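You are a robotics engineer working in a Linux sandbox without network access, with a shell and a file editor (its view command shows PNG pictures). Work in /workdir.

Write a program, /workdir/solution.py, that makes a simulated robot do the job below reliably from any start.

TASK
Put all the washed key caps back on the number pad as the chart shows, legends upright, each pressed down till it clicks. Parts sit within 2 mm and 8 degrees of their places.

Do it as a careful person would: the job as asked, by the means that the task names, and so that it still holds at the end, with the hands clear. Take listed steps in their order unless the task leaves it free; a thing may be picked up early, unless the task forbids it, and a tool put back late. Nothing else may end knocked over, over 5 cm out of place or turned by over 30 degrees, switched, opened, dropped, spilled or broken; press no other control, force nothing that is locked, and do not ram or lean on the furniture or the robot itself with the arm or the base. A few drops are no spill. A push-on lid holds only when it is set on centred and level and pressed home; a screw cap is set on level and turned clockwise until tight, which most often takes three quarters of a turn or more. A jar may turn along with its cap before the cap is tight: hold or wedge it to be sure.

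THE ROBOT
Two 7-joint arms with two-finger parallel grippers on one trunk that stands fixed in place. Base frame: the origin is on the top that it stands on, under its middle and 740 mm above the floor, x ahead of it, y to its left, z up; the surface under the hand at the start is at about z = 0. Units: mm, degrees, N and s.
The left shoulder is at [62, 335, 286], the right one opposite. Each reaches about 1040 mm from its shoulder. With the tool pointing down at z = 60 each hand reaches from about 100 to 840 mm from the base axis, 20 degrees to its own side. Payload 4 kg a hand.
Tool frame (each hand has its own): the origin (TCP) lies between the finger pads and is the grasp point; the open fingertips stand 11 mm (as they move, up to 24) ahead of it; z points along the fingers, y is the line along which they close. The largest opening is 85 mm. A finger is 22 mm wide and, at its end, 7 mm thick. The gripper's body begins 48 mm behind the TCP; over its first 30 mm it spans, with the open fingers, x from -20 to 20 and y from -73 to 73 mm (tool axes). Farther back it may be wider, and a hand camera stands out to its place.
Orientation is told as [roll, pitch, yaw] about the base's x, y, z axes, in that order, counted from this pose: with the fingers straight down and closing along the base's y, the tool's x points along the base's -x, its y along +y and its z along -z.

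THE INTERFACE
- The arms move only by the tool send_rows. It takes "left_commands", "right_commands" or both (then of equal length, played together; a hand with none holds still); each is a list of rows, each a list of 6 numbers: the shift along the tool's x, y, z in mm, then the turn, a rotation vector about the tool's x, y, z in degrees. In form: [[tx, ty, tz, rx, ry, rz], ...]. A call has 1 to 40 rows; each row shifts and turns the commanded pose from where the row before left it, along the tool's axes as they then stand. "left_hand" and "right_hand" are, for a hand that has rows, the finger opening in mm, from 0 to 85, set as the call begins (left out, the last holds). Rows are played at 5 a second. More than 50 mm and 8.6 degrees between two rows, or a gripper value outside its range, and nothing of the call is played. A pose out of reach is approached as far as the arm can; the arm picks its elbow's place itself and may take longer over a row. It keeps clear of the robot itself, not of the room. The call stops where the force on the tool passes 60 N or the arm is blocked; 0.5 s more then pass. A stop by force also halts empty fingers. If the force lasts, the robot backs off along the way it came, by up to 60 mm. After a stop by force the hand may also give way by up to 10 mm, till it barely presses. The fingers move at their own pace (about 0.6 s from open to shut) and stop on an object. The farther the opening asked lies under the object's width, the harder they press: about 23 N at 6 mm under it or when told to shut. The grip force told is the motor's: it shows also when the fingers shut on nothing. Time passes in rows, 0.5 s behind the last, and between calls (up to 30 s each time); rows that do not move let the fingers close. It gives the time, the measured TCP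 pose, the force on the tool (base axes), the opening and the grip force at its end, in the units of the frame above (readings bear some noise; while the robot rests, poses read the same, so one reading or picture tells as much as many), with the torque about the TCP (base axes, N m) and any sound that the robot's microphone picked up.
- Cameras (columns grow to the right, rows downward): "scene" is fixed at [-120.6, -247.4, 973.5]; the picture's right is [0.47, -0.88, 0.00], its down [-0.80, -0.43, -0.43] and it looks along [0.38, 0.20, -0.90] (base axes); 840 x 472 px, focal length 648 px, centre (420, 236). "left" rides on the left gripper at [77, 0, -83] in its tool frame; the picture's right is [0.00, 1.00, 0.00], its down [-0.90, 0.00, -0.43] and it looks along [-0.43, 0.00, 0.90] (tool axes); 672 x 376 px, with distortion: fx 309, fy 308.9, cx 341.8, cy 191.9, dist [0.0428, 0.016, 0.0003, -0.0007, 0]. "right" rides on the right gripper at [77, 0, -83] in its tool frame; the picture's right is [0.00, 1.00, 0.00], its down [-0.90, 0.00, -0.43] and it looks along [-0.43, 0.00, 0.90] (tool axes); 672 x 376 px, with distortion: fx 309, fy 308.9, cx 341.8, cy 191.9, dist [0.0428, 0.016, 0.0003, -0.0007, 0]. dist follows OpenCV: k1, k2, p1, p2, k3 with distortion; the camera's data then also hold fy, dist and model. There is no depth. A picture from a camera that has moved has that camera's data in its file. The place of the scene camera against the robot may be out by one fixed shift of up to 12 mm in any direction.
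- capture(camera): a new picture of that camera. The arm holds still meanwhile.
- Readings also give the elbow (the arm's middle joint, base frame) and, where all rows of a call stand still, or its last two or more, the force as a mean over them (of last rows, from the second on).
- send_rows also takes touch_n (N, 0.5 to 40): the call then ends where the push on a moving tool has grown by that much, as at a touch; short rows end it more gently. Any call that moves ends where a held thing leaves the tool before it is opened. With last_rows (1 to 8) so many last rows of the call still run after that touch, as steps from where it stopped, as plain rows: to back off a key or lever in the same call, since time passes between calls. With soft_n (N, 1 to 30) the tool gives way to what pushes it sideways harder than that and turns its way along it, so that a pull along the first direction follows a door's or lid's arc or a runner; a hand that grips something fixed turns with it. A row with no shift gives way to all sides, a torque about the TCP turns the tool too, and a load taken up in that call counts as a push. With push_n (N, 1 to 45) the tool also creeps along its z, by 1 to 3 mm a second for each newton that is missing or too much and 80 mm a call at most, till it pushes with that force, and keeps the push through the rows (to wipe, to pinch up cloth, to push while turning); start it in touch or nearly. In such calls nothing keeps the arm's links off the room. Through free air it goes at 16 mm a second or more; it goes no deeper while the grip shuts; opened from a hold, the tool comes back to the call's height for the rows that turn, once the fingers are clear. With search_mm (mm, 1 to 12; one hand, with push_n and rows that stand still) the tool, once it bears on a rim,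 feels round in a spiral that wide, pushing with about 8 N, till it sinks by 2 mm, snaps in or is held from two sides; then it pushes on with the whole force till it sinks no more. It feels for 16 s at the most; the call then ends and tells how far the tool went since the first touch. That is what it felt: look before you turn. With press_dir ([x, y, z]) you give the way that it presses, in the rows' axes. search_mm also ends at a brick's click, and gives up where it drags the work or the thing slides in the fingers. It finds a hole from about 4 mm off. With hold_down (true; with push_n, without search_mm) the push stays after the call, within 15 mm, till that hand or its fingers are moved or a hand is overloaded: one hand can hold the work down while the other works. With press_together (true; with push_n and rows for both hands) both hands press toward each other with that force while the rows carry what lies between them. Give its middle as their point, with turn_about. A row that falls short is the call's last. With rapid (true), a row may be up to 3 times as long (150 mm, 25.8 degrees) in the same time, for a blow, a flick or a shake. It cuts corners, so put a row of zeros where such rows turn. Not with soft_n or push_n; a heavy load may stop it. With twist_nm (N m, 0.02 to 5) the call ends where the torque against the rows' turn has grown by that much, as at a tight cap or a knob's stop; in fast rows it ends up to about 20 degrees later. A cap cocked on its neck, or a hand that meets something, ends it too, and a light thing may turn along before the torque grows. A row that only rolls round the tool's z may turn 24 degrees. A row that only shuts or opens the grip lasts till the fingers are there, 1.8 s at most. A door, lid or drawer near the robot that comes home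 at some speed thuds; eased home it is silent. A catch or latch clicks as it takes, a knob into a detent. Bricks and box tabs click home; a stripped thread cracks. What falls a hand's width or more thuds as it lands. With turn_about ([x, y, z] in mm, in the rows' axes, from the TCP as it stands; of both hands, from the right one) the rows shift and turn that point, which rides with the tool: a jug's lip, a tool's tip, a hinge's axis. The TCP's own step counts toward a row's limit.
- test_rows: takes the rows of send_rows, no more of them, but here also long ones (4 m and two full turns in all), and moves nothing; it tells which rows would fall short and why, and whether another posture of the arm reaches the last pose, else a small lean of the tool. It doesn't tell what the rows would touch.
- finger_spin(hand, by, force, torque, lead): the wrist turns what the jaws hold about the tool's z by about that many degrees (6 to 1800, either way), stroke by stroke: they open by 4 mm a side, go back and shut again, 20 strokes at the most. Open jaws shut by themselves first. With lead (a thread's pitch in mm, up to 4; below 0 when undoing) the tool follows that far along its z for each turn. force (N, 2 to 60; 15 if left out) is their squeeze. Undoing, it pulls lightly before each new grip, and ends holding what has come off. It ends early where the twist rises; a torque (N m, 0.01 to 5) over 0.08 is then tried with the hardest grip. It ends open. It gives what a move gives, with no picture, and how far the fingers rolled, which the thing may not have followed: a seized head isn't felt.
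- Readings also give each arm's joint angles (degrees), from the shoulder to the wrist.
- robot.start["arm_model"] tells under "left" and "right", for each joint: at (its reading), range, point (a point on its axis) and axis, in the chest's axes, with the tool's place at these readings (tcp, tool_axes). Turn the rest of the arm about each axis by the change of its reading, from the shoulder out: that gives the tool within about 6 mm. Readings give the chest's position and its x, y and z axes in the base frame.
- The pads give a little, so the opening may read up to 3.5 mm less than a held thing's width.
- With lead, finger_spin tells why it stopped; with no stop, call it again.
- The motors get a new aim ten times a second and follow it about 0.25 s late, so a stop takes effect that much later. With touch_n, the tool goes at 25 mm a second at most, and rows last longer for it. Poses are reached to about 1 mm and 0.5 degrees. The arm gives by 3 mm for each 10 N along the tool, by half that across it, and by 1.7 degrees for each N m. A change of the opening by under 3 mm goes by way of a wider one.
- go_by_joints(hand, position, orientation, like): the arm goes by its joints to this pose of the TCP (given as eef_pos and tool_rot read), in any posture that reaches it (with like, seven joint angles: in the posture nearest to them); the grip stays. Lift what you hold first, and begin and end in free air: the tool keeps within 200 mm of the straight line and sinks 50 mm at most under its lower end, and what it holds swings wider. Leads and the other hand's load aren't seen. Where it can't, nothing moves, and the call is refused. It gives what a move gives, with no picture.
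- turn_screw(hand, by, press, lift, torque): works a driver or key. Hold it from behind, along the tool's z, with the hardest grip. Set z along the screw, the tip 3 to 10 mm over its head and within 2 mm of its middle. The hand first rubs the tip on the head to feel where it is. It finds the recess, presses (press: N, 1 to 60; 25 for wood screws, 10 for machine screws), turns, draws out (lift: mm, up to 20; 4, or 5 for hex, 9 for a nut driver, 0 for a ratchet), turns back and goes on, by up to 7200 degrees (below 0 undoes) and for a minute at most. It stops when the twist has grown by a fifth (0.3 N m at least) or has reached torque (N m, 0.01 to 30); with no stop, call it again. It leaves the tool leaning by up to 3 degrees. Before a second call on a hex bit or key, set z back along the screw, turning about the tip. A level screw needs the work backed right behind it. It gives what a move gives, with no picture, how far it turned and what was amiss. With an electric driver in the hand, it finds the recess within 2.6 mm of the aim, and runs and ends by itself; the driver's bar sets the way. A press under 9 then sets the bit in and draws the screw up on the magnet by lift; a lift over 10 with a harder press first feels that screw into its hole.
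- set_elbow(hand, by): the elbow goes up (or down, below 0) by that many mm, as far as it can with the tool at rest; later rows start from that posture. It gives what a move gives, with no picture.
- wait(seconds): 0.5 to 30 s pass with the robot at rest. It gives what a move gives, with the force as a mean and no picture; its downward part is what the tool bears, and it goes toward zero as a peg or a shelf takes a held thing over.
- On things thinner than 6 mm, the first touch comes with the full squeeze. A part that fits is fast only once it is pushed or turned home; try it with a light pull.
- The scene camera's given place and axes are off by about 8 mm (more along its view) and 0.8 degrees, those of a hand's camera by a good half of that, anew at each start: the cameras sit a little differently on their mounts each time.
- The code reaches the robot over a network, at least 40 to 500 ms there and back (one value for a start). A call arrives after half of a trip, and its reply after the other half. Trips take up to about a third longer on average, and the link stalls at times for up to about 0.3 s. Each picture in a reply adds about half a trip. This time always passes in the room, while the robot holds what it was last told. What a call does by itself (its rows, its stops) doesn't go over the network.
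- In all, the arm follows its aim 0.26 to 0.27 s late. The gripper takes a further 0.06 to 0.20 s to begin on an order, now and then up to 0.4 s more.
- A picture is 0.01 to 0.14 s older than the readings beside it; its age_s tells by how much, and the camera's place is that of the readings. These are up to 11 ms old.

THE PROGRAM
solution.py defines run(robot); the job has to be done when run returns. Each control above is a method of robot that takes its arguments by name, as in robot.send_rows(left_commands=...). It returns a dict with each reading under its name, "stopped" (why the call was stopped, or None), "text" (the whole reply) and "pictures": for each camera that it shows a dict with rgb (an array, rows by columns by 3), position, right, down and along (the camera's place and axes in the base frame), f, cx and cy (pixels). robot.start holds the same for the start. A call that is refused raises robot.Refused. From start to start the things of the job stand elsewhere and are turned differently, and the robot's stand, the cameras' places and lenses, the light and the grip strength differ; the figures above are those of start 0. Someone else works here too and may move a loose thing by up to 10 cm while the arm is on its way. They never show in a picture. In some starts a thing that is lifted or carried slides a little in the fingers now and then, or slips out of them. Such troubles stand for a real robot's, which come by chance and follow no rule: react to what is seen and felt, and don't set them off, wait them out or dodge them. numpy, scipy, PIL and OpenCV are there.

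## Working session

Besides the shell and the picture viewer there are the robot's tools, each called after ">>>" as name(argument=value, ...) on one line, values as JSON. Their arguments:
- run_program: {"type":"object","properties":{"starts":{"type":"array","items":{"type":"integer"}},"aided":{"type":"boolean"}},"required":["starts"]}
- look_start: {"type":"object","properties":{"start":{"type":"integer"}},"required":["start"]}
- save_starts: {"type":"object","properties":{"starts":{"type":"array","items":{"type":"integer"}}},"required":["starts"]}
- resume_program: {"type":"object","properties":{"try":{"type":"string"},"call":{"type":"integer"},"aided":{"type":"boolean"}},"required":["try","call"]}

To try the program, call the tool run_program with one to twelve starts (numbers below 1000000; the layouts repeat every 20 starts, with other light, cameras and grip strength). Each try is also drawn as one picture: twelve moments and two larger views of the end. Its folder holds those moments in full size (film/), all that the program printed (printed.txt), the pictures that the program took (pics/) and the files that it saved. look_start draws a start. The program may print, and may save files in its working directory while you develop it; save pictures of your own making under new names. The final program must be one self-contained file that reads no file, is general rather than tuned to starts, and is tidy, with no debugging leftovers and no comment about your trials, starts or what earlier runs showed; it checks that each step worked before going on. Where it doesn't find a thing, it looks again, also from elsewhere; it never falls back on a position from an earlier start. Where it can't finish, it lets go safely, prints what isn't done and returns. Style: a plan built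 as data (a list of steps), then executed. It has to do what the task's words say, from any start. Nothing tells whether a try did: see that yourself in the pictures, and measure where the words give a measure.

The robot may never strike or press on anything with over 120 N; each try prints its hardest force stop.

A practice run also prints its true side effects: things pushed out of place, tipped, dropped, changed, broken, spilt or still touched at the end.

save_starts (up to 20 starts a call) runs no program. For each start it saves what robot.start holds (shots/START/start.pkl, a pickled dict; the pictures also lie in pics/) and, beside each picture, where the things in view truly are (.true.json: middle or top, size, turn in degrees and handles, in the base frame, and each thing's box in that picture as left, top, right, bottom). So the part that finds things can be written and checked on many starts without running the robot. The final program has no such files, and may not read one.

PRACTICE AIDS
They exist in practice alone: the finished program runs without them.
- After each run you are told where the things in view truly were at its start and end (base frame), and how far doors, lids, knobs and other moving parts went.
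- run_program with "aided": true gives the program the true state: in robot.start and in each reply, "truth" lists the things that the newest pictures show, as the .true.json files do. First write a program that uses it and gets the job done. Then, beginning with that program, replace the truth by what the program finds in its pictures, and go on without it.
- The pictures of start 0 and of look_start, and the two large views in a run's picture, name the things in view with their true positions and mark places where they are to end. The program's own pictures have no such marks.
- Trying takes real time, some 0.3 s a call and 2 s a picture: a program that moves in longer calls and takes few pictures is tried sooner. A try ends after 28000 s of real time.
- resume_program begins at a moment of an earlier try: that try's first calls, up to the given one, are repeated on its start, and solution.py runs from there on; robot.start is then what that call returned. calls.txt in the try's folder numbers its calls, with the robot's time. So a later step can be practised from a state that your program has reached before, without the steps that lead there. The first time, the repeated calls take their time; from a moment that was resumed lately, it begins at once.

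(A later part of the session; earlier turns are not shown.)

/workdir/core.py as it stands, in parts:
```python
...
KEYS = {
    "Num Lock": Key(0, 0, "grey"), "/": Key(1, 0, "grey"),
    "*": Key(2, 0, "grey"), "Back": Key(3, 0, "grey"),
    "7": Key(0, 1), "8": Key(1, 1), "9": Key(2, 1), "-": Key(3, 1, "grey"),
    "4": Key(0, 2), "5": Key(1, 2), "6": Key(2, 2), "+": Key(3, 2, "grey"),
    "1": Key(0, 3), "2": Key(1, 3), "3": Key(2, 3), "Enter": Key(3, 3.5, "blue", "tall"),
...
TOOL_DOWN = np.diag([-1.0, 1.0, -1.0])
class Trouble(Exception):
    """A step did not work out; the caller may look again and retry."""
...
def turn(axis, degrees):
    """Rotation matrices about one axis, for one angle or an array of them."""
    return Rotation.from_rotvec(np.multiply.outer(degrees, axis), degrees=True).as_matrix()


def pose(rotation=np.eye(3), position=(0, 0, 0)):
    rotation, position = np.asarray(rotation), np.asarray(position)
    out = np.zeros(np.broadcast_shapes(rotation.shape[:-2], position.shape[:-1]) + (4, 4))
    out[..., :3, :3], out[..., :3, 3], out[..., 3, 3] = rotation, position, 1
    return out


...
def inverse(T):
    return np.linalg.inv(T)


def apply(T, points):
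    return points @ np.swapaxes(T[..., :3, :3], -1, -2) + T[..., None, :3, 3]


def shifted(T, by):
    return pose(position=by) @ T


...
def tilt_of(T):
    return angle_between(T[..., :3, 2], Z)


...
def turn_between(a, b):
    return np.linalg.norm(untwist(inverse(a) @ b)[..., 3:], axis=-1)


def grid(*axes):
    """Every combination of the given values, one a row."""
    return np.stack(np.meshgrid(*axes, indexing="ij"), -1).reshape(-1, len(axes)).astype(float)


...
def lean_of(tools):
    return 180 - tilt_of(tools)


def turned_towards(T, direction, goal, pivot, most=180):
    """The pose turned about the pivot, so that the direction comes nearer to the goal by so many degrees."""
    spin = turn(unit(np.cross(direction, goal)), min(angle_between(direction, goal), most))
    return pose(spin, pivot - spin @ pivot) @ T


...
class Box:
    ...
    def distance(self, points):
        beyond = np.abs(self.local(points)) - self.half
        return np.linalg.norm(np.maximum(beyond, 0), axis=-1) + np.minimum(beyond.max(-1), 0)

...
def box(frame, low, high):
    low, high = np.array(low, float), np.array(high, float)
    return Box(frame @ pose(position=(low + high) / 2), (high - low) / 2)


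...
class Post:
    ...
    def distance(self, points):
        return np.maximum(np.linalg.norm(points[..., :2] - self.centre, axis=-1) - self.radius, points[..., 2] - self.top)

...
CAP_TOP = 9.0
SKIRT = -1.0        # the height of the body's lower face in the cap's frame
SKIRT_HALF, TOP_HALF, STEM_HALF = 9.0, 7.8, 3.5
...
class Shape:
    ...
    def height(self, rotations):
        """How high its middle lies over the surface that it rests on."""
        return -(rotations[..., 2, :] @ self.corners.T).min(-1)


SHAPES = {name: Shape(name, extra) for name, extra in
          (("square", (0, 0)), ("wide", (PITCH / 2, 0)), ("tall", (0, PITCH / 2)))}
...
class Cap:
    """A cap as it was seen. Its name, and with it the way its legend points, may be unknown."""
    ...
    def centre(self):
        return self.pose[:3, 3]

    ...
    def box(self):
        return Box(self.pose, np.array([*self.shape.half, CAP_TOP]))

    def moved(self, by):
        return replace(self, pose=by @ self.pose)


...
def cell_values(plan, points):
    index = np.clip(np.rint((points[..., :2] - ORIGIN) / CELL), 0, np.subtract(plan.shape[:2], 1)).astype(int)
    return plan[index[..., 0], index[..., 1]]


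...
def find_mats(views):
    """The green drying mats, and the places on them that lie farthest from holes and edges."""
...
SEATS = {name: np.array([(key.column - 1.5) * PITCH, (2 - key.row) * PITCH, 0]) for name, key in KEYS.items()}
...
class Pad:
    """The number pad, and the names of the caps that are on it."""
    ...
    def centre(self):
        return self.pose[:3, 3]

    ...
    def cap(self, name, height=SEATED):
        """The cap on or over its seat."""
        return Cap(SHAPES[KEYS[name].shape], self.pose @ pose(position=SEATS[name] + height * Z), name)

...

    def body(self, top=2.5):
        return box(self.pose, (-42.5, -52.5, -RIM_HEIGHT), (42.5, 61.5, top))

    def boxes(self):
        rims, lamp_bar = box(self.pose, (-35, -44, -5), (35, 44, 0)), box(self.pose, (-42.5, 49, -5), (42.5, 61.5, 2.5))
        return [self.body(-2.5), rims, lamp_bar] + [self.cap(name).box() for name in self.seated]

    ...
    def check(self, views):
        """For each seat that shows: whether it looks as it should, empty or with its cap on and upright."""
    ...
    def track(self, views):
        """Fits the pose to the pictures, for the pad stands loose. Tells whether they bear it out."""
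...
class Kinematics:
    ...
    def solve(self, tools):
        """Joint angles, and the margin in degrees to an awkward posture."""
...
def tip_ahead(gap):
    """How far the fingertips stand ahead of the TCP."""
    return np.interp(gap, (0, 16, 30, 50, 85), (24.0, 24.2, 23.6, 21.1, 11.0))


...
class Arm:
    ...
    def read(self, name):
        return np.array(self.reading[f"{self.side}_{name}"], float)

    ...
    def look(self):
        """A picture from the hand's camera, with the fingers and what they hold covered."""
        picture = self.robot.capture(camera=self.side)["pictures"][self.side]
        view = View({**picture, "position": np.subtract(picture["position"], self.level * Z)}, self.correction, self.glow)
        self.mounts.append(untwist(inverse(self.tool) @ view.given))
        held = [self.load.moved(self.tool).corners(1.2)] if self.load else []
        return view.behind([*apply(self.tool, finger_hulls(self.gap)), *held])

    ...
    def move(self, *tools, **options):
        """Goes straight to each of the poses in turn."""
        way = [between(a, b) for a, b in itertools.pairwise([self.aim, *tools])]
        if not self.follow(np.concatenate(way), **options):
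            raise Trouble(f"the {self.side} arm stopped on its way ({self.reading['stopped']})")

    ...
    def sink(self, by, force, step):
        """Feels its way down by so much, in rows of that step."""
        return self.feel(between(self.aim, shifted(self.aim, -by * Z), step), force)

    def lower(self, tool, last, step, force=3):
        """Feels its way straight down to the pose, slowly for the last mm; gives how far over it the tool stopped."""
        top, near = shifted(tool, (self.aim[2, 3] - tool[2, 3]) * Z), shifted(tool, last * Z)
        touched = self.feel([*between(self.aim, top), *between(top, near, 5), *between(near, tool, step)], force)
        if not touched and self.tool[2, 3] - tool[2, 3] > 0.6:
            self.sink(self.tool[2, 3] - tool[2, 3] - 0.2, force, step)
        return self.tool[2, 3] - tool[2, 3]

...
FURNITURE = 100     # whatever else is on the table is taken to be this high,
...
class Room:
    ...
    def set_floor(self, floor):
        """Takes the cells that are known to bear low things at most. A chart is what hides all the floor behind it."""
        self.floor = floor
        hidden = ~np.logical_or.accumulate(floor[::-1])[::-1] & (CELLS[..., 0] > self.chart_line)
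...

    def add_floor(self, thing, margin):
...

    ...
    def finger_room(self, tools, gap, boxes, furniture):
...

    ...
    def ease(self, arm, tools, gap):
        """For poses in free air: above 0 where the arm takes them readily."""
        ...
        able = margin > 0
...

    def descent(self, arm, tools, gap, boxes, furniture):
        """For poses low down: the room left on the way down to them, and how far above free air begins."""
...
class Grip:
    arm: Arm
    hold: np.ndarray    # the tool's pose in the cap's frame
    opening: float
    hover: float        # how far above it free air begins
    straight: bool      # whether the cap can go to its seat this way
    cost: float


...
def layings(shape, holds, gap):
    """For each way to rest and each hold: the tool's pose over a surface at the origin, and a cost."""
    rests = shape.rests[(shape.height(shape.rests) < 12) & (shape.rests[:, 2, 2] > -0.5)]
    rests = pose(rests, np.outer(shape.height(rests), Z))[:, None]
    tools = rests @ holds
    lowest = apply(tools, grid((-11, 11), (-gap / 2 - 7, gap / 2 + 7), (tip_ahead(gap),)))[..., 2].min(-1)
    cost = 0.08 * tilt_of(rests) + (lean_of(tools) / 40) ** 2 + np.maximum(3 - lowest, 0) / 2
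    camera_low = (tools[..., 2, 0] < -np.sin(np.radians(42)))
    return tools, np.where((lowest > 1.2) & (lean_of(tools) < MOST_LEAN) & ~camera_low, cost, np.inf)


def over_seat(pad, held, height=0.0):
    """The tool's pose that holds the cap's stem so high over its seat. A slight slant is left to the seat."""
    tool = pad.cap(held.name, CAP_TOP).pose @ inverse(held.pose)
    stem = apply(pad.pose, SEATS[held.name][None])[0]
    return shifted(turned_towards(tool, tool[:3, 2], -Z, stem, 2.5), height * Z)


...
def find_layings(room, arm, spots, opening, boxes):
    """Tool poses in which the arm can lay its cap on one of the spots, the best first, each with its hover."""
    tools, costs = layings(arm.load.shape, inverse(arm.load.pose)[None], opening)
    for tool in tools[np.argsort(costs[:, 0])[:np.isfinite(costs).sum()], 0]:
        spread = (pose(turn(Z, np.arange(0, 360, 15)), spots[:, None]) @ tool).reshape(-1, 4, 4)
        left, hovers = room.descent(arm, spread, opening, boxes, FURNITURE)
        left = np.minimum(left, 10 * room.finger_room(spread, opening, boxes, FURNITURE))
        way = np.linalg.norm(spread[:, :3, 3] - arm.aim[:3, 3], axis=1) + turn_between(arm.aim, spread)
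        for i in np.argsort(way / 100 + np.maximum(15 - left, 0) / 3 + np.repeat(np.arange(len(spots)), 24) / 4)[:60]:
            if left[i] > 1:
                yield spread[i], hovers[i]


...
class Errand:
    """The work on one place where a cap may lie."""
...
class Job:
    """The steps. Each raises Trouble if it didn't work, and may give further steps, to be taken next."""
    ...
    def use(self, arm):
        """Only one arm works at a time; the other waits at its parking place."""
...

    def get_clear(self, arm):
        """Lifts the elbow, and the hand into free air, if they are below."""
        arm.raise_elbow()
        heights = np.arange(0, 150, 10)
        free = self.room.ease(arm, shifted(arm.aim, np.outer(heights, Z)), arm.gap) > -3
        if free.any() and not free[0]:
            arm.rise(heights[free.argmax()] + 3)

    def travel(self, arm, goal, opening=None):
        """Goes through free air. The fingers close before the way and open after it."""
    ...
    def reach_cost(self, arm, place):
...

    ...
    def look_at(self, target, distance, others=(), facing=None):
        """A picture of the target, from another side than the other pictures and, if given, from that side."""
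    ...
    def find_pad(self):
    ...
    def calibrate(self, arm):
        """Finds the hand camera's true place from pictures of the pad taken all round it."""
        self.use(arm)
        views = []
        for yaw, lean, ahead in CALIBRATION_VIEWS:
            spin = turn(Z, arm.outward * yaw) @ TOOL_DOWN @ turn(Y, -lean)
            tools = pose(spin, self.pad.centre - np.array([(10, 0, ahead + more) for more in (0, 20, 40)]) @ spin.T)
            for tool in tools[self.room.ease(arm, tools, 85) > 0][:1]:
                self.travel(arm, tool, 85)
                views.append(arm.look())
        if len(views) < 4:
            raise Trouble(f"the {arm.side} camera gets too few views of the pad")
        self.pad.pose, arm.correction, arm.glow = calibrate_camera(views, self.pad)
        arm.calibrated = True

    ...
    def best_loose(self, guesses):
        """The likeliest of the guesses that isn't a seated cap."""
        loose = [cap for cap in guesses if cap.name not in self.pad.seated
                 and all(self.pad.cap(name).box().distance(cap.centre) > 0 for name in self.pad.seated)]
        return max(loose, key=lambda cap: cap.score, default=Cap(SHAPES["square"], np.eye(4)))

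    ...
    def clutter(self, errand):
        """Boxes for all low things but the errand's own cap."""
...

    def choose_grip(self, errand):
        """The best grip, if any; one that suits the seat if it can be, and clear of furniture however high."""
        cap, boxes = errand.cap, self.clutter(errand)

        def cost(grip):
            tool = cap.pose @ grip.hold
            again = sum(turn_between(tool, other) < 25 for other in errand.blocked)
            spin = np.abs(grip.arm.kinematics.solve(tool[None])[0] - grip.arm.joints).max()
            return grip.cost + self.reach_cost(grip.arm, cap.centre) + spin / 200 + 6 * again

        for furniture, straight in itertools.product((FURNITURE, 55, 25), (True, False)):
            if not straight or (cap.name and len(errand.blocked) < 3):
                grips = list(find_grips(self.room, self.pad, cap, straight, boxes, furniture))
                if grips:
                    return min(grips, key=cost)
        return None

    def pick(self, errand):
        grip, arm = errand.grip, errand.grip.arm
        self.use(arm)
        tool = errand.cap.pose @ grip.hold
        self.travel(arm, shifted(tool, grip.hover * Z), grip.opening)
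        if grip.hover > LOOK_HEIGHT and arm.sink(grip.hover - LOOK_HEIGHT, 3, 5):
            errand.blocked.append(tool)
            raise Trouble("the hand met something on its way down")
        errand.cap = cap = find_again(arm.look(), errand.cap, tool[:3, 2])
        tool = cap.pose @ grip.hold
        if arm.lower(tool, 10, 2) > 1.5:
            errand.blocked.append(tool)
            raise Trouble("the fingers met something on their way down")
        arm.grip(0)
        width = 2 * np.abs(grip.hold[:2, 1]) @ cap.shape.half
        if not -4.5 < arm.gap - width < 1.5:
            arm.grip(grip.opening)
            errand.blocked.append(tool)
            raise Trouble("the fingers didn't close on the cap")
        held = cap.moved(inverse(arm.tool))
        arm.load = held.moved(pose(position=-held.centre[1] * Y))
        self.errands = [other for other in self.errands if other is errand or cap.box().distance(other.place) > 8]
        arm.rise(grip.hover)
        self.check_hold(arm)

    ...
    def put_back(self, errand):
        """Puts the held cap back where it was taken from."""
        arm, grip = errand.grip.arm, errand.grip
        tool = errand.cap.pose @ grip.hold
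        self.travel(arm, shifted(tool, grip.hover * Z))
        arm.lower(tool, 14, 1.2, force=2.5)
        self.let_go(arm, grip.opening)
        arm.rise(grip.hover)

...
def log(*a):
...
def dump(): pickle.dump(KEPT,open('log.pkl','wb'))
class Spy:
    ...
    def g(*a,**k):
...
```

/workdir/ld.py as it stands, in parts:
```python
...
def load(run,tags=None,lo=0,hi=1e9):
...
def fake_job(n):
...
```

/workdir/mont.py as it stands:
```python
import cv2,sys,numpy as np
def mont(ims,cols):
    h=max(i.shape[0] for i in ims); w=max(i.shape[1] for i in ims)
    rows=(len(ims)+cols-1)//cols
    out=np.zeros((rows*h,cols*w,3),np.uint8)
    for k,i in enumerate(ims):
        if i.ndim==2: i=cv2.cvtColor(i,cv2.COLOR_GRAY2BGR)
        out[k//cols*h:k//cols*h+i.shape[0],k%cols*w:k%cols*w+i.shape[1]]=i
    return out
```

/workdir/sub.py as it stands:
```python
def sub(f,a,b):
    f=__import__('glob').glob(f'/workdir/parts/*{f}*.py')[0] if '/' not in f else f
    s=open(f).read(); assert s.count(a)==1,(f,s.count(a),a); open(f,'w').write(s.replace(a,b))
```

```bash
cd /workdir; mkdir -p vers/v4; cp parts/* vers/v4/; cat > e4.py <<'E'
from sub import sub
# --- arm: the way out
sub('60_arm','''        self.trail = deque(maxlen=16)''','''        self.up = Z                     # the direction in which the hand rises and, reversed, sinks
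        self.trail = deque(maxlen=16)''')
sub('60_arm','self.opening == 0 and self.gap > 6','self.opening == 0 and self.gap > 2.5')
sub('60_arm','''    def rise(self, by, **options):
        self.move(shifted(self.aim, by * Z), **options)
''','''    def over(self, tool):
        """How far the hand is above the pose."""
        return (self.tool[:3, 3] - tool[:3, 3]) @ self.up

    def rise(self, by, **options):
        self.move(shifted(self.aim, by * self.up), **options)
''')
sub('60_arm','shifted(way[-1], (self.tool[2, 3] - way[-1][2, 3]) * Z)','shifted(way[-1], self.over(way[-1]) * self.up)')
sub('60_arm','shifted(self.aim, -by * Z), step)','shifted(self.aim, -by * self.up), step)')
sub('60_arm','''        top, near = shifted(tool, (self.aim[2, 3] - tool[2, 3]) * Z), shifted(tool, last * Z)
''','''        top, near = (shifted(tool, height * self.up) for height in ((self.aim - tool)[:3, 3] @ self.up, last))
''')
sub('60_arm','''        if not touched and self.tool[2, 3] - tool[2, 3] > 0.6:
            self.sink(self.tool[2, 3] - tool[2, 3] - 0.2, force, step)
        return self.tool[2, 3] - tool[2, 3]
''','''        if not touched and self.over(tool) > 0.6:
            self.sink(self.over(tool) - 0.2, force, step)
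        return self.over(tool)
''')
sub('60_arm','''        self.trail.append(self.aim)
''','''        self.trail.append(self.aim)
        self.up = Z
''')
# --- room
sub('70_room','def descent(self, arm, tools, gap, boxes, furniture):','def descent(self, arm, tools, gap, boxes, furniture, ups=Z):')
sub('70_room','joints, margin = arm.kinematics.solve(shifted(tools, height * Z))','joints, margin = arm.kinematics.solve(shifted(tools, height * ups))')
sub('70_room','self.ease(arm, shifted(tools, height * Z), gap) > 0','self.ease(arm, shifted(tools, height * ups), gap) > 0')
E
python3 e4.py
cat > parts/75_grip.py <<'E'


# ---------------------------------------------------------------- the grips

MOST_LEAN = 62
SEAT_HOVER = 23     # how high over its seat a stem waits while the camera looks
LEAST_DEPTH = 1.5   # a stem that is this far in drops into its seat when it is let go


@dataclass
class Grip:
    arm: Arm
    hold: np.ndarray    # the tool's pose in the cap's frame
    width: float
    opening: float
    up: np.ndarray      # the direction from which the hand comes
    hover: float        # how far away in that direction free air begins
    straight: bool      # whether the cap can go to its seat this way
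    cost: float


def slanted_tips(height):
    """Fingertip poses that point at the y axis from all round, near that height."""
    lean, x, z = grid(np.arange(-180, 180, 7.5), range(-8, 9, 2), range(-6, 7, 2)).T
    return pose(TOOL_DOWN @ turn(Y, lean), np.outer(x, X) + np.outer(z + height, Z))


def covered(tips, half, low, high):
    """For fingertip poses: the area that a finger pad covers of a rectangle in the plane of x and z."""
    points = apply(inverse(tips), grid(np.arange(0.5 - half, half), (0,), np.arange(low + 0.5, high)))
    return np.sum((np.abs(points[..., 0]) < 11) & (points[..., 2] < 0), 1)


def pinch(frame, width, tips, areas, cost=0):
    """The width, the tool's poses and their costs, for those of the fingertip poses that cover enough."""
    holds = pose(frame) @ tips[areas >= 25] @ pose(position=-tip_ahead(width - 2) * Z)
    return width, holds, (cost + 150 / np.maximum(areas, 1))[areas >= 25] + 2 * (width > 20)


def straight_holds(shape):
    """Holds from above on the top of a cap's sides, which let it go into its seat."""
    slide, depth = grid((0, -3, 3, -6, 6), (4.5, 3.5)).T
    tips = pose(TOOL_DOWN, np.outer(slide, X) + np.outer(CAP_TOP - depth, Z))
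    for quarter in range(4):
        yield pinch(turn(Z, 90 * quarter), 2 * shape.half[1 - quarter % 2], tips, 18 * depth, np.abs(slide) / 2.5 + 1.5 * (4.5 - depth))


def slanting_holds(shape):
    """Holds on a cap's sides from any direction."""
    tips = slanted_tips(2)
    for quarter in range(4):
        yield pinch(turn(Z, 90 * quarter), 2 * shape.half[1 - quarter % 2], tips, covered(tips, SKIRT_HALF, SKIRT, CAP_TOP))


def stem_holds(shape):
    """Holds that serve to get a cap out of a tight place: on the stem's sides, or on its end and the top."""
    tips = slanted_tips(-8)
    for quarter in range(4):
        clear = covered(tips, shape.half[quarter % 2] + 1, SKIRT - 1, CAP_TOP) == 0
        yield pinch(turn(Z, 90 * quarter), 2 * STEM_HALF, tips, clear * covered(tips, STEM_HALF, -CAP_TOP, SKIRT))
    tips = slanted_tips(0)
    for side in (90, -90):
        yield pinch(turn(X, side), 2 * CAP_TOP, tips, covered(tips, STEM_HALF, -STEM_HALF, STEM_HALF))


def layings(shape, holds, gap, least=1.2):
    """For each way to rest and each hold: the tool's pose over a surface at the origin, and a cost.

    The fingers stay at least so far above the surface.
    """
    rests = shape.rests[shape.height(shape.rests) < 12]
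    rests = pose(rests, np.outer(shape.height(rests), Z))[:, None]
    tools = rests @ holds
    lowest = apply(tools, grid((-11, 11), (-gap / 2 - 7, gap / 2 + 7), (tip_ahead(gap),)))[..., 2].min(-1)
    cost = 0.08 * tilt_of(rests) + (lean_of(tools) / 40) ** 2 + np.maximum(3 - lowest, 0) / 2 + 20 * (tilt_of(rests) > 150)
    camera_low = (tools[..., 2, 0] < -np.sin(np.radians(42)))
    return tools, np.where((lowest > least) & (lean_of(tools) < MOST_LEAN + 2 - least) & ~camera_low, cost, np.inf)


def over_seat(pad, held, height=0.0):
    """The tool's pose that holds the cap's stem so high over its seat. A slight slant is left to the seat."""
    tool = pad.cap(held.name, CAP_TOP).pose @ inverse(held.pose)
    stem = apply(pad.pose, SEATS[held.name][None])[0]
    return shifted(turned_towards(tool, tool[:3, 2], -Z, stem, 2.5), height * Z)


def find_grips(room, pad, cap, kind, from_above, boxes, furniture):
    """The grips of one kind on a cap that an arm can take, coming from above or else along its fingers."""
    straight = kind is straight_holds
    for (width, holds, costs), spare in itertools.product(kind(cap.shape), (7, 4)):
        lean = lean_of(cap.pose @ holds)
        costs = costs + (lean / 40) ** 2 + (spare < 7)
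        if not straight:
            costs = costs + layings(cap.shape, holds, width + spare)[1].min(0)
        able = (lean < MOST_LEAN) & np.isfinite(costs)
        if not able.any():
            continue
        holds, costs = holds[able], costs[able]
        fingers = np.minimum(*(room.finger_room(cap.pose @ holds, gap, boxes, furniture) for gap in (width + spare, width)))
        holds, costs = holds[fingers > 0.8], (costs + np.maximum(3 - fingers, 0))[fingers > 0.8]
        tools = cap.pose @ holds
        ups = np.tile(Z, (len(tools), 1)) if from_above else -tools[:, :3, 2]
        for arm in room.arms if len(holds) else []:
            left, hovers = room.descent(arm, tools, width + spare, boxes, furniture, ups)
            extra = 0       # for the part of the pad that the fingers will hide, and for the turn on the way there
            if straight:
                seats = np.array([over_seat(pad, replace(cap, pose=inverse(hold)), SEAT_HOVER) for hold in holds])
                left = np.minimum(left, room.ease(arm, seats, width))
                hidden = np.sum((seats[:, :2, 3] - pad.centre[:2]) * seats[:, :2, 0], 1)
                spin = np.abs(arm.kinematics.solve(seats)[0] - arm.kinematics.solve(tools)[0]).max(1)
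                extra = np.maximum(hidden - 10, 0) / 10 + spin / 200
            for hold, up, cost, space, hover in zip(holds, ups, costs + extra, left, hovers):
                if space > 1.5 and arm.calibrated:
                    yield Grip(arm, hold, width, width + spare, up, hover, straight, cost + max(12 - space, 0) / 4)


def find_layings(room, arm, spots, opening, boxes):
    """Tool poses in which the arm can lay its cap on one of the spots, the best first, each with its hover."""
    tools, costs = layings(arm.load.shape, inverse(arm.load.pose)[None], opening, least=-1)
    for tool in tools[np.argsort(costs[:, 0])[:np.isfinite(costs).sum()], 0]:
        spread = (pose(turn(Z, np.arange(0, 360, 15)), spots[:, None]) @ tool).reshape(-1, 4, 4)
        left, hovers = room.descent(arm, spread, opening, boxes, FURNITURE)
        left = np.minimum(left, 10 * room.finger_room(shifted(spread, 2 * Z), opening, boxes, FURNITURE))
        way = np.linalg.norm(spread[:, :3, 3] - arm.aim[:3, 3], axis=1) + turn_between(arm.aim, spread)
        for i in np.argsort(way / 100 + np.maximum(15 - left, 0) / 3 + np.repeat(np.arange(len(spots)), 24) / 4)[:60]:
            if left[i] > 1:
                yield spread[i], hovers[i]
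E
sed -i 's/from_above, boxes, furniture):/upright, boxes, furniture):/; s/if from_above else/if upright else/' parts/75_grip.py
cat > e5.py <<'E'
from sub import sub
sub('80_job','np.outer(heights, Z)), arm.gap) > -3','np.outer(heights, arm.up)), arm.gap) > -3')
sub('80_job','''        for furniture, straight in itertools.product((FURNITURE, 55, 25), (True, False)):
            if not straight or (cap.name and len(errand.blocked) < 3):
                grips = list(find_grips(self.room, self.pad, cap, straight, boxes, furniture))
                if grips:
                    return min(grips, key=cost)
        return None

    def pick(self, errand):
        grip, arm = errand.grip, errand.grip.arm
        self.use(arm)
        tool = errand.cap.pose @ grip.hold
        self.travel(arm, shifted(tool, grip.hover * Z), grip.opening)
''','''        kinds = [(straight_holds, True)] * bool(cap.name and len(errand.blocked) < 3)
        kinds += itertools.product((slanting_holds, stem_holds), (True, False))
        for furniture, kind in itertools.product((FURNITURE, 55, 25), kinds):
            grips = list(find_grips(self.room, self.pad, cap, *kind, boxes, furniture))
            if grips:
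                return min(grips, key=cost)
        return None

    def approach(self, errand, opening=None):
        """Takes the hand to where its way down to the errand's cap begins; gives the pose at the end of that way."""
        grip, tool = errand.grip, errand.cap.pose @ errand.grip.hold
        self.use(grip.arm)
        self.travel(grip.arm, shifted(tool, grip.hover * grip.up), opening)
        grip.arm.up = grip.up
        return tool

    def pick(self, errand):
        grip, arm = errand.grip, errand.grip.arm
        tool = self.approach(errand, grip.opening)
''')
sub('80_job','''        width = 2 * np.abs(grip.hold[:2, 1]) @ cap.shape.half
        if not -4.5 < arm.gap - width < 1.5:''','''        if not -4.5 < arm.gap - grip.width < 1.5:''')
sub('80_job','''        arm, grip = errand.grip.arm, errand.grip
        tool = errand.cap.pose @ grip.hold
        self.travel(arm, shifted(tool, grip.hover * Z))
        arm.lower(tool, 14, 1.2, force=2.5)
''','''        grip, arm = errand.grip, errand.grip.arm
        arm.lower(self.approach(errand), 14, 1.2, force=2.5)
''')
E
python3 e5.py; cat build.sh; ./build.sh
```

```text
#!/bin/bash
# usage: build.sh [final]
cd /workdir; cat parts/*.py mains/dev.py > core.py
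if [ "$1" = final ]; then cat parts/*.py > solution.py; else cat core.py $1 > solution.py; fi; python3 -m py_compile solution.py && python3 -c "import core"; python3 -m pyflakes core.py 2>/dev/null
true
```

```bash
cd /workdir; cat > mc.py <<'E'
from ld import *
import os,re
np.set_printoptions(suppress=True,precision=1,linewidth=200)
def scene(run):
    n=int(re.search(r'start(\d+)',run)[1])%20
    f=f'v/scene_{os.path.basename(run)}.pkl'
    if not os.path.exists(f):
        _,_,views,pad=next(load(run,['survey'])); mats,spots=find_mats(views)
        F=next(load(run,['floor']))
        pickle.dump((pad.pose,mats,spots,F[2]),open(f,'wb'))
    P,mats,spots,floor=pickle.load(open(f,'rb'))
    job=fake_job(n); job.pad=Pad(P); job.mats,job.spots=mats,spots; job.room.chart_line=P[0,3]+110
    job.floor0=np.unpackbits(floor)[:380*700].reshape(380,700)>0
    return job
def sample(job,rng):
    while True:
        job.pad.seated=list(rng.permutation(list(KEYS))[:rng.integers(0,18)])
        shape=SHAPES['wide' if rng.random()<0.11 else 'square']
        k=rng.choice([1,2,3,4,5,7,9],p=[.3,.05,.15,.05,.15,.15,.15])
        R=turn(Z,rng.uniform(0,360))@shape.rests[k]
        if shape.height(R)>12: continue
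        p=np.array([rng.uniform(0,500),rng.uniform(-380,380),0])
        if rng.random()<0.15: p=np.array([rng.uniform(20,110),rng.uniform(-90,90),0])
        if rng.random()<0.25: p[:2]=job.pad.centre[:2]+rng.uniform(-75,75,2)
        solids=[*job.pad.boxes(),*job.mats]
        pts=shape.points
        for h in (0,13,15.4,26.1):
            T=pose(R,p+(h+shape.height(R))*Z); q=apply(T,pts)
            d=min(b.distance(q).min() for b in solids)
            if d>-0.3: break
        else: continue
        under=np.array([*p[:2],h-0.5])
        if h and not any(b.distance(under)<0.1 for b in solids): continue
        if not cell_values(job.floor0,q).all() or min(t.distance(q).min() for t in job.room.stand)<0: continue
        job.room.set_floor(job.floor0)
        near=min([job.room.distance(q).min()]+[b.distance(q[q[:,2]>h+1]).min() for b in solids if b.pose[2,3]+b.half[2]>h+1])
        if near>25: continue
        return Cap(shape,T),h,near
if __name__=='__main__':
    rng=np.random.default_rng(int(sys.argv[1]))
    runs=sorted(glob.glob('runs/017_start*')); jobs=[scene(r) for r in runs]
    out=[]
    for i in range(int(sys.argv[2])):
        j=i%len(jobs); job=jobs[j]; cap,h,near=sample(job,rng); job.room.add_floor(cap.box(),18)
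        e=Errand(cap.centre,cap=cap); boxes=job.clutter(e); t=time.time(); res=None
        for f,kind in itertools.product((100,55,25),itertools.product((slanting_holds,stem_holds),(True,False))):
            G=list(find_grips(job.room,job.pad,cap,*kind,boxes,f))
            if G: g=min(G,key=lambda g:g.cost); res=(f,kind[0].__name__,kind[1],g.width); break
        print(runs[j][-2:],cap.shape.name,cap.centre,'h',h,'tilt',round(tilt_of(cap.pose)),'near',round(near,1),'seated',len(job.pad.seated),res,round(time.time()-t,1),flush=True)
        out.append((runs[j],cap.shape.name,cap.pose,list(job.pad.seated),res))
    pickle.dump(out,open(f'v/mc{sys.argv[1]}.pkl','wb'))
E
export OMP_NUM_THREADS=1 OPENBLAS_NUM_THREADS=1; python3 -c "
from mc import *
[scene(r) for r in sorted(glob.glob('runs/017_start*'))]"; (timeout 500 python3 mc.py 1 100 > v/mc1.txt &  timeout 500 python3 mc.py 2 100 > v/mc2.txt; wait); cat v/mc1.txt v/mc2.txt | sed 's/.*seated [0-9]* //; s/ [0-9.]*$//' | sort | uniq -c | sort -rn; grep -h None v/mc1.txt v/mc2.txt
```

```text
    155 (100, 'slanting_holds', True, np.float64(18.0))
     10 None
      9 (100, 'stem_holds', True, 18.0)
      7 (100, 'slanting_holds', True, np.float64(37.05))
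      6 (25, 'slanting_holds', True, np.float64(18.0))
      5 (100, 'slanting_holds', False, np.float64(18.0))
      2 (25, 'slanting_holds', False, np.float64(18.0))
      2 (100, 'stem_holds', True, 7.0)
      1 (55, 'slanting_holds', True, np.float64(37.05))
      1 (55, 'slanting_holds', True, np.float64(18.0))
      1 (100, 'stem_holds', False, 18.0)
      1 (100, 'slanting_holds', False, np.float64(37.05))
43 square [ 56.3 -53.4   8.2] h 0 tilt 53 near 14.0 seated 13 None 18.0
53 square [  16.9 -238.     8.2] h 0 tilt 53 near 7.2 seated 6 None 15.6
47 square [ 21.3 248.1   8.8] h 0 tilt 97 near 24.0 seated 5 None 10.8
43 square [ 48.2 -73.9   8.2] h 0 tilt 53 near 22.8 seated 12 None 23.2
53 square [ 44.7 -70.7   8.2] h 0 tilt 53 near 18.8 seated 3 None 19.2
44 square [ 93.9 274.8   8.8] h 0 tilt 97 near 1.9 seated 2 None 5.1
55 square [   2.5 -197.4    8.2] h 0 tilt 53 near 16.0 seated 16 None 13.5
43 square [  81.8 -268.8    8.8] h 0 tilt 97 near 1.1 seated 14 None 6.1
55 square [37.  63.2  8.8] h 0 tilt 97 near 7.2 seated 9 None 9.3
47 square [20.2 82.1  9. ] h 0 tilt 180 near 14.0 seated 16 None 19.9
```

```bash
cd /workdir; cat > e6.py <<'E'
from sub import sub
import re
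s=open('parts/75_grip.py').read()
a=s.index('def slanted_tips'); b=s.index('def layings')
s=s[:a]+'''def slanted_tips(height):
    """Fingertip poses that point at a cap's y axis from all round, near that height."""
    lean, x, z = grid(np.arange(-180, 180, 7.5), range(-8, 9, 2), range(-6, 7, 2)).T
    return pose(TOOL_DOWN @ turn(Y, lean), np.outer(x, X) + np.outer(z + height, Z))


def covered(tips, half, low, high):
    """For fingertip poses: the area that a finger pad covers of a rectangle in the plane of x and z."""
    points = apply(inverse(tips), grid(np.arange(0.5 - half, half), (0,), np.arange(low + 0.5, high)))
    return np.sum((np.abs(points[..., 0]) < 11) & (points[..., 2] < 0), 1)


def straight_holds(cap):
    """Holds on the top of a cap's sides, which let it go into its seat: widths, fingertip poses and costs."""
    slide, depth = grid((0, -3, 3, -6, 6), (4.5, 3.5)).T
    tips = pose(TOOL_DOWN, np.outer(slide, X) + np.outer(CAP_TOP - depth, Z))
    for quarter in range(4):
        yield 2 * cap.shape.half[1 - quarter % 2], pose(turn(Z, 90 * quarter)) @ tips, np.abs(slide) / 2.5 - 2 * depth


def slanting_holds(cap):
    """Holds on a cap's sides from any direction."""
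    tips = slanted_tips(2)
    area = covered(tips, SKIRT_HALF, SKIRT, CAP_TOP)
    for quarter in range(4):
        yield 2 * cap.shape.half[1 - quarter % 2], pose(turn(Z, 90 * quarter)) @ tips[area >= 25], 150 / area[area >= 25]


def stem_holds(cap):
    """Holds on the stem, for a cap that lies between other things."""
    tips = slanted_tips(-8)
    for quarter in range(4):
        clear = covered(tips, cap.shape.half[quarter % 2] + 1, SKIRT - 1, CAP_TOP) == 0
        area = clear * covered(tips, STEM_HALF, -CAP_TOP, SKIRT)
        yield 2 * STEM_HALF, pose(turn(Z, 90 * quarter)) @ tips[area >= 25], 150 / area[area >= 25]


def rough_holds(cap):
    """Holds across a cap's edges, for a cap that the hand can get at from one side only."""
    lean, slide, depth = grid(range(-60, 61, 10), (0, -3, 3, -6, 6), (6, 3, 1)).T
    tips = pose(TOOL_DOWN @ turn(Y, lean)) @ pose(position=np.outer(slide, X) + np.outer(depth, Z))
    for yaw in range(0, 360, 15):
        level = pose(cap.pose[:3, :3].T @ turn(Z, yaw))
        across = cap.shape.corners @ level[:3, 1]
        middle = pose(position=(across.max() + across.min()) / 2 * Y)
        yield np.ptp(across), level @ middle @ tips, np.abs(slide) / 3 + 6 / depth + np.ptp(across) / 3


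'''+s[b:]
open('parts/75_grip.py','w').write(s)
sub('75_grip','''    for (width, holds, costs), spare in itertools.product(kind(cap.shape), (7, 4)):
        lean = lean_of(cap.pose @ holds)
        costs = costs + (lean / 40) ** 2 + (spare < 7)
''','''    for (width, tips, costs), spare in itertools.product(kind(cap), (7, 4)):
        holds = tips @ pose(position=-tip_ahead(width - 2) * Z)
        lean = lean_of(cap.pose @ holds)
        costs = costs + (lean / 40) ** 2 + (spare < 7) + 2 * (width > 20)
''')
sub('80_job','(slanting_holds, stem_holds), (True, False))','(slanting_holds, stem_holds, rough_holds), (True, False))')
sub('80_job','''        if not -4.5 < arm.gap - grip.width < 1.5:''','''        if not (grip.width if grip.straight else min(grip.width, 2 * SKIRT_HALF)) - 4.5 < arm.gap < grip.width + 1.5:''')
E
python3 e6.py; ./build.sh; cat > mc2.py <<'E'
from mc import *
jobs={}
for f in sys.argv[1:]:
  for run,shape,T,seated,res in pickle.load(open(f,'rb')):
    if res is not None and res[:2]==(100,'slanting_holds'): continue
    if run not in jobs: jobs[run]=scene(run)
    job=jobs[run]; job.pad.seated=seated; cap=Cap(SHAPES[shape],T); job.room.set_floor(job.floor0); job.room.add_floor(cap.box(),18)
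    e=Errand(cap.centre,cap=cap); boxes=job.clutter(e); t=time.time(); new=None
    for f,kind in itertools.product((100,55,25),itertools.product((slanting_holds,stem_holds,rough_holds),(True,False))):
        G=list(find_grips(job.room,job.pad,cap,*kind,boxes,f))
        if G: g=min(G,key=lambda g:g.cost); new=(f,kind[0].__name__,kind[1],round(g.width,1),round(lean_of(T@g.hold)),g.arm.side); break
    print(run[-2:],shape,cap.centre,round(tilt_of(T)),res and res[:3],'->',new,round(time.time()-t,1),flush=True)
E
export OMP_NUM_THREADS=1 OPENBLAS_NUM_THREADS=1; (timeout 550 python3 mc2.py v/mc1.pkl > v/a.txt & timeout 550 python3 mc2.py v/mc2.pkl > v/b.txt; wait); cat v/a.txt v/b.txt | sed 's/np.float64//'
```

```text
43 square [ 56.3 -53.4   8.2] 53 None -> (100, 'rough_holds', True, (21.2), 50, 'left') 10.9
47 square [298.5 317.4   8.8] 97 (25, 'slanting_holds', True) -> (100, 'rough_holds', True, (18.9), 50, 'right') 9.5
53 square [  16.9 -238.     8.2] 53 None -> (100, 'rough_holds', True, (22.8), 50, 'left') 7.2
43 square [ 24.7 137.9   8.8] 97 (25, 'slanting_holds', True) -> (100, 'rough_holds', True, (21.8), 20, 'right') 7.7
47 square [ 21.3 248.1   8.8] 97 None -> (100, 'rough_holds', True, (21.8), 40, 'right') 7.0
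55 square [356.3  45.    8.8] 97 (100, 'stem_holds', True) -> (100, 'stem_holds', True, 7.0, 7, 'left') 4.4
44 wide [379.3 156.3   8.2] 53 (55, 'slanting_holds', True) -> (100, 'rough_holds', True, (23.4), 10, 'left') 11.0
56 square [26.3 92.8  8.8] 97 (100, 'stem_holds', True) -> (100, 'rough_holds', True, (20.3), 20, 'right') 7.0
43 square [ 48.2 -73.9   8.2] 53 None -> (100, 'rough_holds', True, (22.6), 20, 'left') 11.2
53 square [ 44.7 -70.7   8.2] 53 None -> (100, 'rough_holds', True, (24.0), 40, 'left') 10.4
53 wide [267.4 253.    8.8] 97 (100, 'stem_holds', True) -> (100, 'rough_holds', True, (20.0), 0, 'right') 6.7
56 square [230.  280.    8.8] 97 (25, 'slanting_holds', True) -> (100, 'rough_holds', True, (22.3), 20, 'right') 6.7
43 square [ 415.6 -214.5    8.8] 97 (100, 'stem_holds', True) -> (100, 'rough_holds', True, (20.0), 20, 'left') 7.9
44 square [425.9 268.3   8.8] 97 (100, 'stem_holds', True) -> (100, 'rough_holds', True, (20.0), 20, 'left') 6.5
53 square [ 460.8 -245.6    8.8] 97 (25, 'slanting_holds', True) -> (100, 'rough_holds', True, (22.1), 20, 'left') 6.4
47 square [ 474.3 -195.4    8.2] 53 (25, 'slanting_holds', True) -> (100, 'rough_holds', True, (24.0), 10, 'left') 9.7
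43 square [312.7 250.4   8.8] 97 (100, 'stem_holds', True) -> (100, 'rough_holds', True, (19.7), 50, 'right') 6.4
44 square [ 93.9 274.8   8.8] 97 None -> (25, 'rough_holds', False, (22.0), 30, 'right') 9.5
44 square [ 259.  -182.7    9. ] 180 (100, 'stem_holds', True) -> (100, 'stem_holds', True, 7.0, 7, 'left') 5.2
43 square [128.2 296.3   8.8] 97 (25, 'slanting_holds', False) -> (25, 'slanting_holds', False, (18.0), 23, 'right') 14.2
55 square [   2.5 -197.4    8.2] 53 None -> (100, 'rough_holds', True, (24.0), 30, 'left') 8.6
56 square [ 61.4 -46.5   8.8] 97 (100, 'stem_holds', False) -> (100, 'rough_holds', True, (21.4), 20, 'left') 7.5
43 square [  81.8 -268.8    8.8] 97 None -> (100, 'rough_holds', False, (19.4), 30, 'left') 3.9
47 wide [127.3 298.    9. ] 180 (25, 'slanting_holds', True) -> (25, 'slanting_holds', True, (18.0), 22, 'right') 18.0
44 square [ 373.4 -152.4    8.8] 97 (100, 'stem_holds', True) -> (100, 'rough_holds', True, (19.9), 0, 'left') 8.6
55 square [37.  63.2  8.8] 97 None -> (100, 'rough_holds', True, (22.2), 40, 'right') 4.9
43 square [458.  141.4   8.2] 53 (55, 'slanting_holds', True) -> (100, 'rough_holds', True, (21.5), 10, 'right') 7.7
47 square [20.2 82.1  9. ] 180 None -> (100, 'rough_holds', True, (25.4), 20, 'right') 11.7
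56 square [ 79.3 -33.4   8.8] 97 (100, 'stem_holds', True) -> (100, 'rough_holds', True, (19.3), 20, 'left') 10.7
47 square [130.2 310.1   8.8] 97 (25, 'slanting_holds', False) -> (25, 'slanting_holds', False, (18.0), 23, 'right') 14.3
56 square [ 457.1 -266.2    8.8] 97 (100, 'stem_holds', True) -> (100, 'rough_holds', True, (19.8), 10, 'left') 7.0
53 square [293.1 280.2   8.8] 97 (100, 'stem_holds', True) -> (100, 'rough_holds', True, (19.8), 20, 'right') 7.2
```

```bash
cd /workdir; cat > e7.py <<'E'
from sub import sub
sub('55_pad','''    def body(self, top=2.5):''','''    def clashes(self, cap):
        """Whether the cap would reach into the pad or into a seated cap."""
        core = apply(cap.pose, cap.shape.body.corners * (0.6, 0.6, 1))
        return cap.name in self.seated or any(part.distance(core).min() < -2.5 for part in self.boxes())

    def body(self, top=2.5):''')
sub('80_job','''        """The likeliest of the guesses that isn't a seated cap."""
        loose = [cap for cap in guesses if cap.name not in self.pad.seated
                 and all(self.pad.cap(name).box().distance(cap.centre) > 0 for name in self.pad.seated)]
''','''        """The likeliest of the guesses that can be a loose cap."""
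        loose = [cap for cap in guesses if not self.pad.clashes(cap)]
''')
sub('80_job','''        views = []
        for _ in range(2):
            views.append(self.look_at(self.pad.centre + 8 * Z, 165, views))
            if not self.pad.track(views[-1:]):
                self.find_pad()
                views = [self.active.look()]
        amiss = [name for name, right in self.pad.check(views).items() if not right]
''','''        views, checks = [], []
        for _ in range(2):
            views.append(self.look_at(self.pad.centre + 8 * Z, 165, views))
            if not self.pad.track(views[-1:]):
                self.find_pad()
                views[-1] = self.active.look()
            checks.append(self.pad.check(views[-1:]))
        amiss = [name for name in KEYS if {check[name] for check in checks if name in check} == {False}]
''')
E
python3 e7.py
cat > mains/exp3.py <<'E'

_choose=Job.choose_grip; _done=[]
KINDS=[(rough_holds,True),(stem_holds,True),(slanting_holds,False),(rough_holds,False),(stem_holds,False)]
def choose(self,errand):
    if errand in _done: return _choose(self,errand)
    _done.append(errand)
    for k in range(len(KINDS)):
        kind=KINDS[(len(_done)+k)%len(KINDS)]
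        G=list(find_grips(self.room,self.pad,errand.cap,*kind,self.clutter(errand),100))
        if not kind[1]: G=[g for g in G if lean_of(errand.cap.pose@g.hold)>35]
        if kind[0] is rough_holds: G=[g for g in G if g.width>21.5]
        if G:
            g=min(G,key=lambda g:g.cost+self.reach_cost(g.arm,errand.cap.centre)); log('PRINT forced',kind[0].__name__,kind[1],round(g.width,1),'tilt',round(tilt_of(errand.cap.pose))); return g
    return _choose(self,errand)
Job.choose_grip=choose
E
cat > mains/exp4.py <<'E'

_insert=Job.insert; _dropped=[]; _rng=np.random.default_rng(5)
def insert(self,errand):
    arm=errand.grip.arm; name=errand.cap.name
    if name in _dropped or len(self.pad.seated)<3 or len(_dropped)>=9: return _insert(self,errand)
    _dropped.append(name)
    self.travel(arm,over_seat(self.pad,arm.load,SEAT_HOVER))
    c=arm.load.moved(arm.tool).centre
    goal=self.pad.centre+[*_rng.uniform(-30,30,2),0]; 
    T=shifted(arm.aim,[*(goal-c)[:2],_rng.uniform(-6,3)])
    arm.move(T); log('PRINT dropping',name,arm.load.moved(arm.tool).centre)
    arm.grip(30); arm.opening=30
    raise Trouble('dropped on purpose')
insert.__name__='insert'
Job.insert=insert
E
./build.sh mains/exp3.py
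```

```text
(no output)
```

>>> run_program(starts=[4,15])

```text
start 4: the program ran to its end; ended at 2282 s after 868 calls; force stops 0; side effects: none; picture: runs/018_start4/film.png
truly, at the start (base frame, mm): lock key cap middle [418.0, 80.0, 9.0], turned -168.0 degrees; slash key cap middle [451.0, -391.0, 9.0], turned -100.0 degrees; star key cap middle [396.0, -185.0, 9.0], turned -30.0 degrees; back key cap middle [155.0, 56.0, 9.0], turned 59.0 degrees; seven key cap middle [148.0, -120.0, 9.0], turned 69.0 degrees; eight key cap middle [414.0, 43.0, 9.0], turned 74.0 degrees; nine key cap middle [255.0, -377.0, 9.0], turned 148.0 degrees; minus key cap middle [72.0, -72.0, 9.0], turned -100.0 degrees; four key cap middle [168.0, -170.0, 9.0], turned 89.0 degrees; five key cap middle [219.0, -61.0, 9.0], turned -158.0 degrees; six key cap middle [294.0, -29.0, 14.0], turned -167.0 degrees; plus key cap middle [131.0, -294.0, 9.0], turned -177.0 degrees; one key cap middle [240.0, -169.0, 9.0], turned -179.0 degrees; two key cap middle [190.0, -134.0, 9.0], turned 78.0 degrees; three key cap middle [386.0, -382.0, 9.0], turned 18.0 degrees; enter key cap middle [109.0, -182.0, 9.0], turned -144.0 degrees
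truly, at the end (base frame, mm): lock key cap middle [339.0, -83.0, 17.0], turned -89.0 degrees; slash key cap middle [339.0, -102.0, 17.0], turned -89.0 degrees; star key cap middle [339.0, -121.0, 17.0], turned -89.0 degrees; back key cap middle [340.0, -140.0, 17.0], turned -89.0 degrees; seven key cap middle [320.0, -83.0, 17.0], turned -88.0 degrees; eight key cap middle [320.0, -102.0, 17.0], turned -89.0 degrees; nine key cap middle [320.0, -121.0, 17.0], turned -89.0 degrees; minus key cap middle [321.0, -140.0, 17.0], turned -89.0 degrees; four key cap middle [301.0, -83.0, 17.0], turned -90.0 degrees; five key cap middle [301.0, -102.0, 17.0], turned -89.0 degrees; six key cap middle [301.0, -121.0, 17.0], turned -88.0 degrees; plus key cap middle [302.0, -140.0, 17.0], turned -89.0 degrees; one key cap middle [282.0, -83.0, 17.0], turned -89.0 degrees; two key cap middle [282.0, -102.0, 17.0], turned -89.0 degrees; three key cap middle [282.0, -121.0, 17.0], turned -89.0 degrees; enter key cap middle [273.0, -140.0, 17.0], turned -90.0 degrees
Trouble in the step pick: the cap isn't where it was.
Trying another view: the left arm stopped on its way (None).
All caps are on the pad.

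start 15: the program ran to its end; ended at 2675 s after 1001 calls; force stops 0; side effects: none; picture: runs/018_start15/film.png
truly, at the start (base frame, mm): lock key cap middle [219.0, -59.0, 9.0], turned 63.0 degrees; slash key cap middle [393.0, -171.0, 9.0], turned 98.0 degrees; star key cap middle [170.0, -233.0, 9.0], turned 141.0 degrees; back key cap middle [145.0, 6.0, 9.0], turned -46.0 degrees; seven key cap middle [318.0, -67.0, 9.0], turned 50.0 degrees; eight key cap middle [175.0, 171.0, 9.0], turned 42.0 degrees; nine key cap middle [394.0, -209.0, 9.0], turned -170.0 degrees; minus key cap middle [223.0, 259.0, 9.0], turned 159.0 degrees; four key cap middle [80.0, 47.0, 9.0], turned 43.0 degrees; five key cap middle [440.0, -285.0, 9.0], turned 77.0 degrees; six key cap middle [389.0, 37.0, 9.0], turned -18.0 degrees; plus key cap middle [181.0, -169.0, 9.0], turned -32.0 degrees; one key cap middle [323.0, -293.0, 9.0], turned 165.0 degrees; two key cap middle [104.0, 122.0, 9.0], turned 52.0 degrees; three key cap middle [124.0, -157.0, 9.0], turned 150.0 degrees; enter key cap middle [123.0, -218.0, 9.0], turned 140.0 degrees
truly, at the end (base frame, mm): lock key cap middle [336.0, 20.0, 17.0], turned -89.0 degrees; slash key cap middle [337.0, 1.0, 17.0], turned -89.0 degrees; star key cap middle [337.0, -18.0, 17.0], turned -89.0 degrees; back key cap middle [337.0, -38.0, 17.0], turned -92.0 degrees; seven key cap middle [317.0, 19.0, 17.0], turned -91.0 degrees; eight key cap middle [318.0, 0.0, 17.0], turned -89.0 degrees; nine key cap middle [318.0, -19.0, 17.0], turned -88.0 degrees; minus key cap middle [318.0, -38.0, 17.0], turned -88.0 degrees; four key cap middle [298.0, 19.0, 17.0], turned -89.0 degrees; five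 key cap middle [299.0, 0.0, 17.0], turned -89.0 degrees; six key cap middle [299.0, -19.0, 17.0], turned -89.0 degrees; plus key cap middle [299.0, -38.0, 17.0], turned -89.0 degrees; one key cap middle [279.0, 19.0, 17.0], turned -89.0 degrees; two key cap middle [280.0, 0.0, 17.0], turned -89.0 degrees; three key cap middle [280.0, -19.0, 17.0], turned -89.0 degrees; enter key cap middle [271.0, -39.0, 17.0], turned -89.0 degrees
Trouble in the step pick: the right arm stopped on its way (stopped in row 2 (right hand): the held thing left the tool; the commanded pose is now the measured one).
Trouble in the step insert: the left arm stopped on its way (stopped (left hand): the held thing left the tool; the commanded pose is now the measured one).
All caps are on the pad.
```

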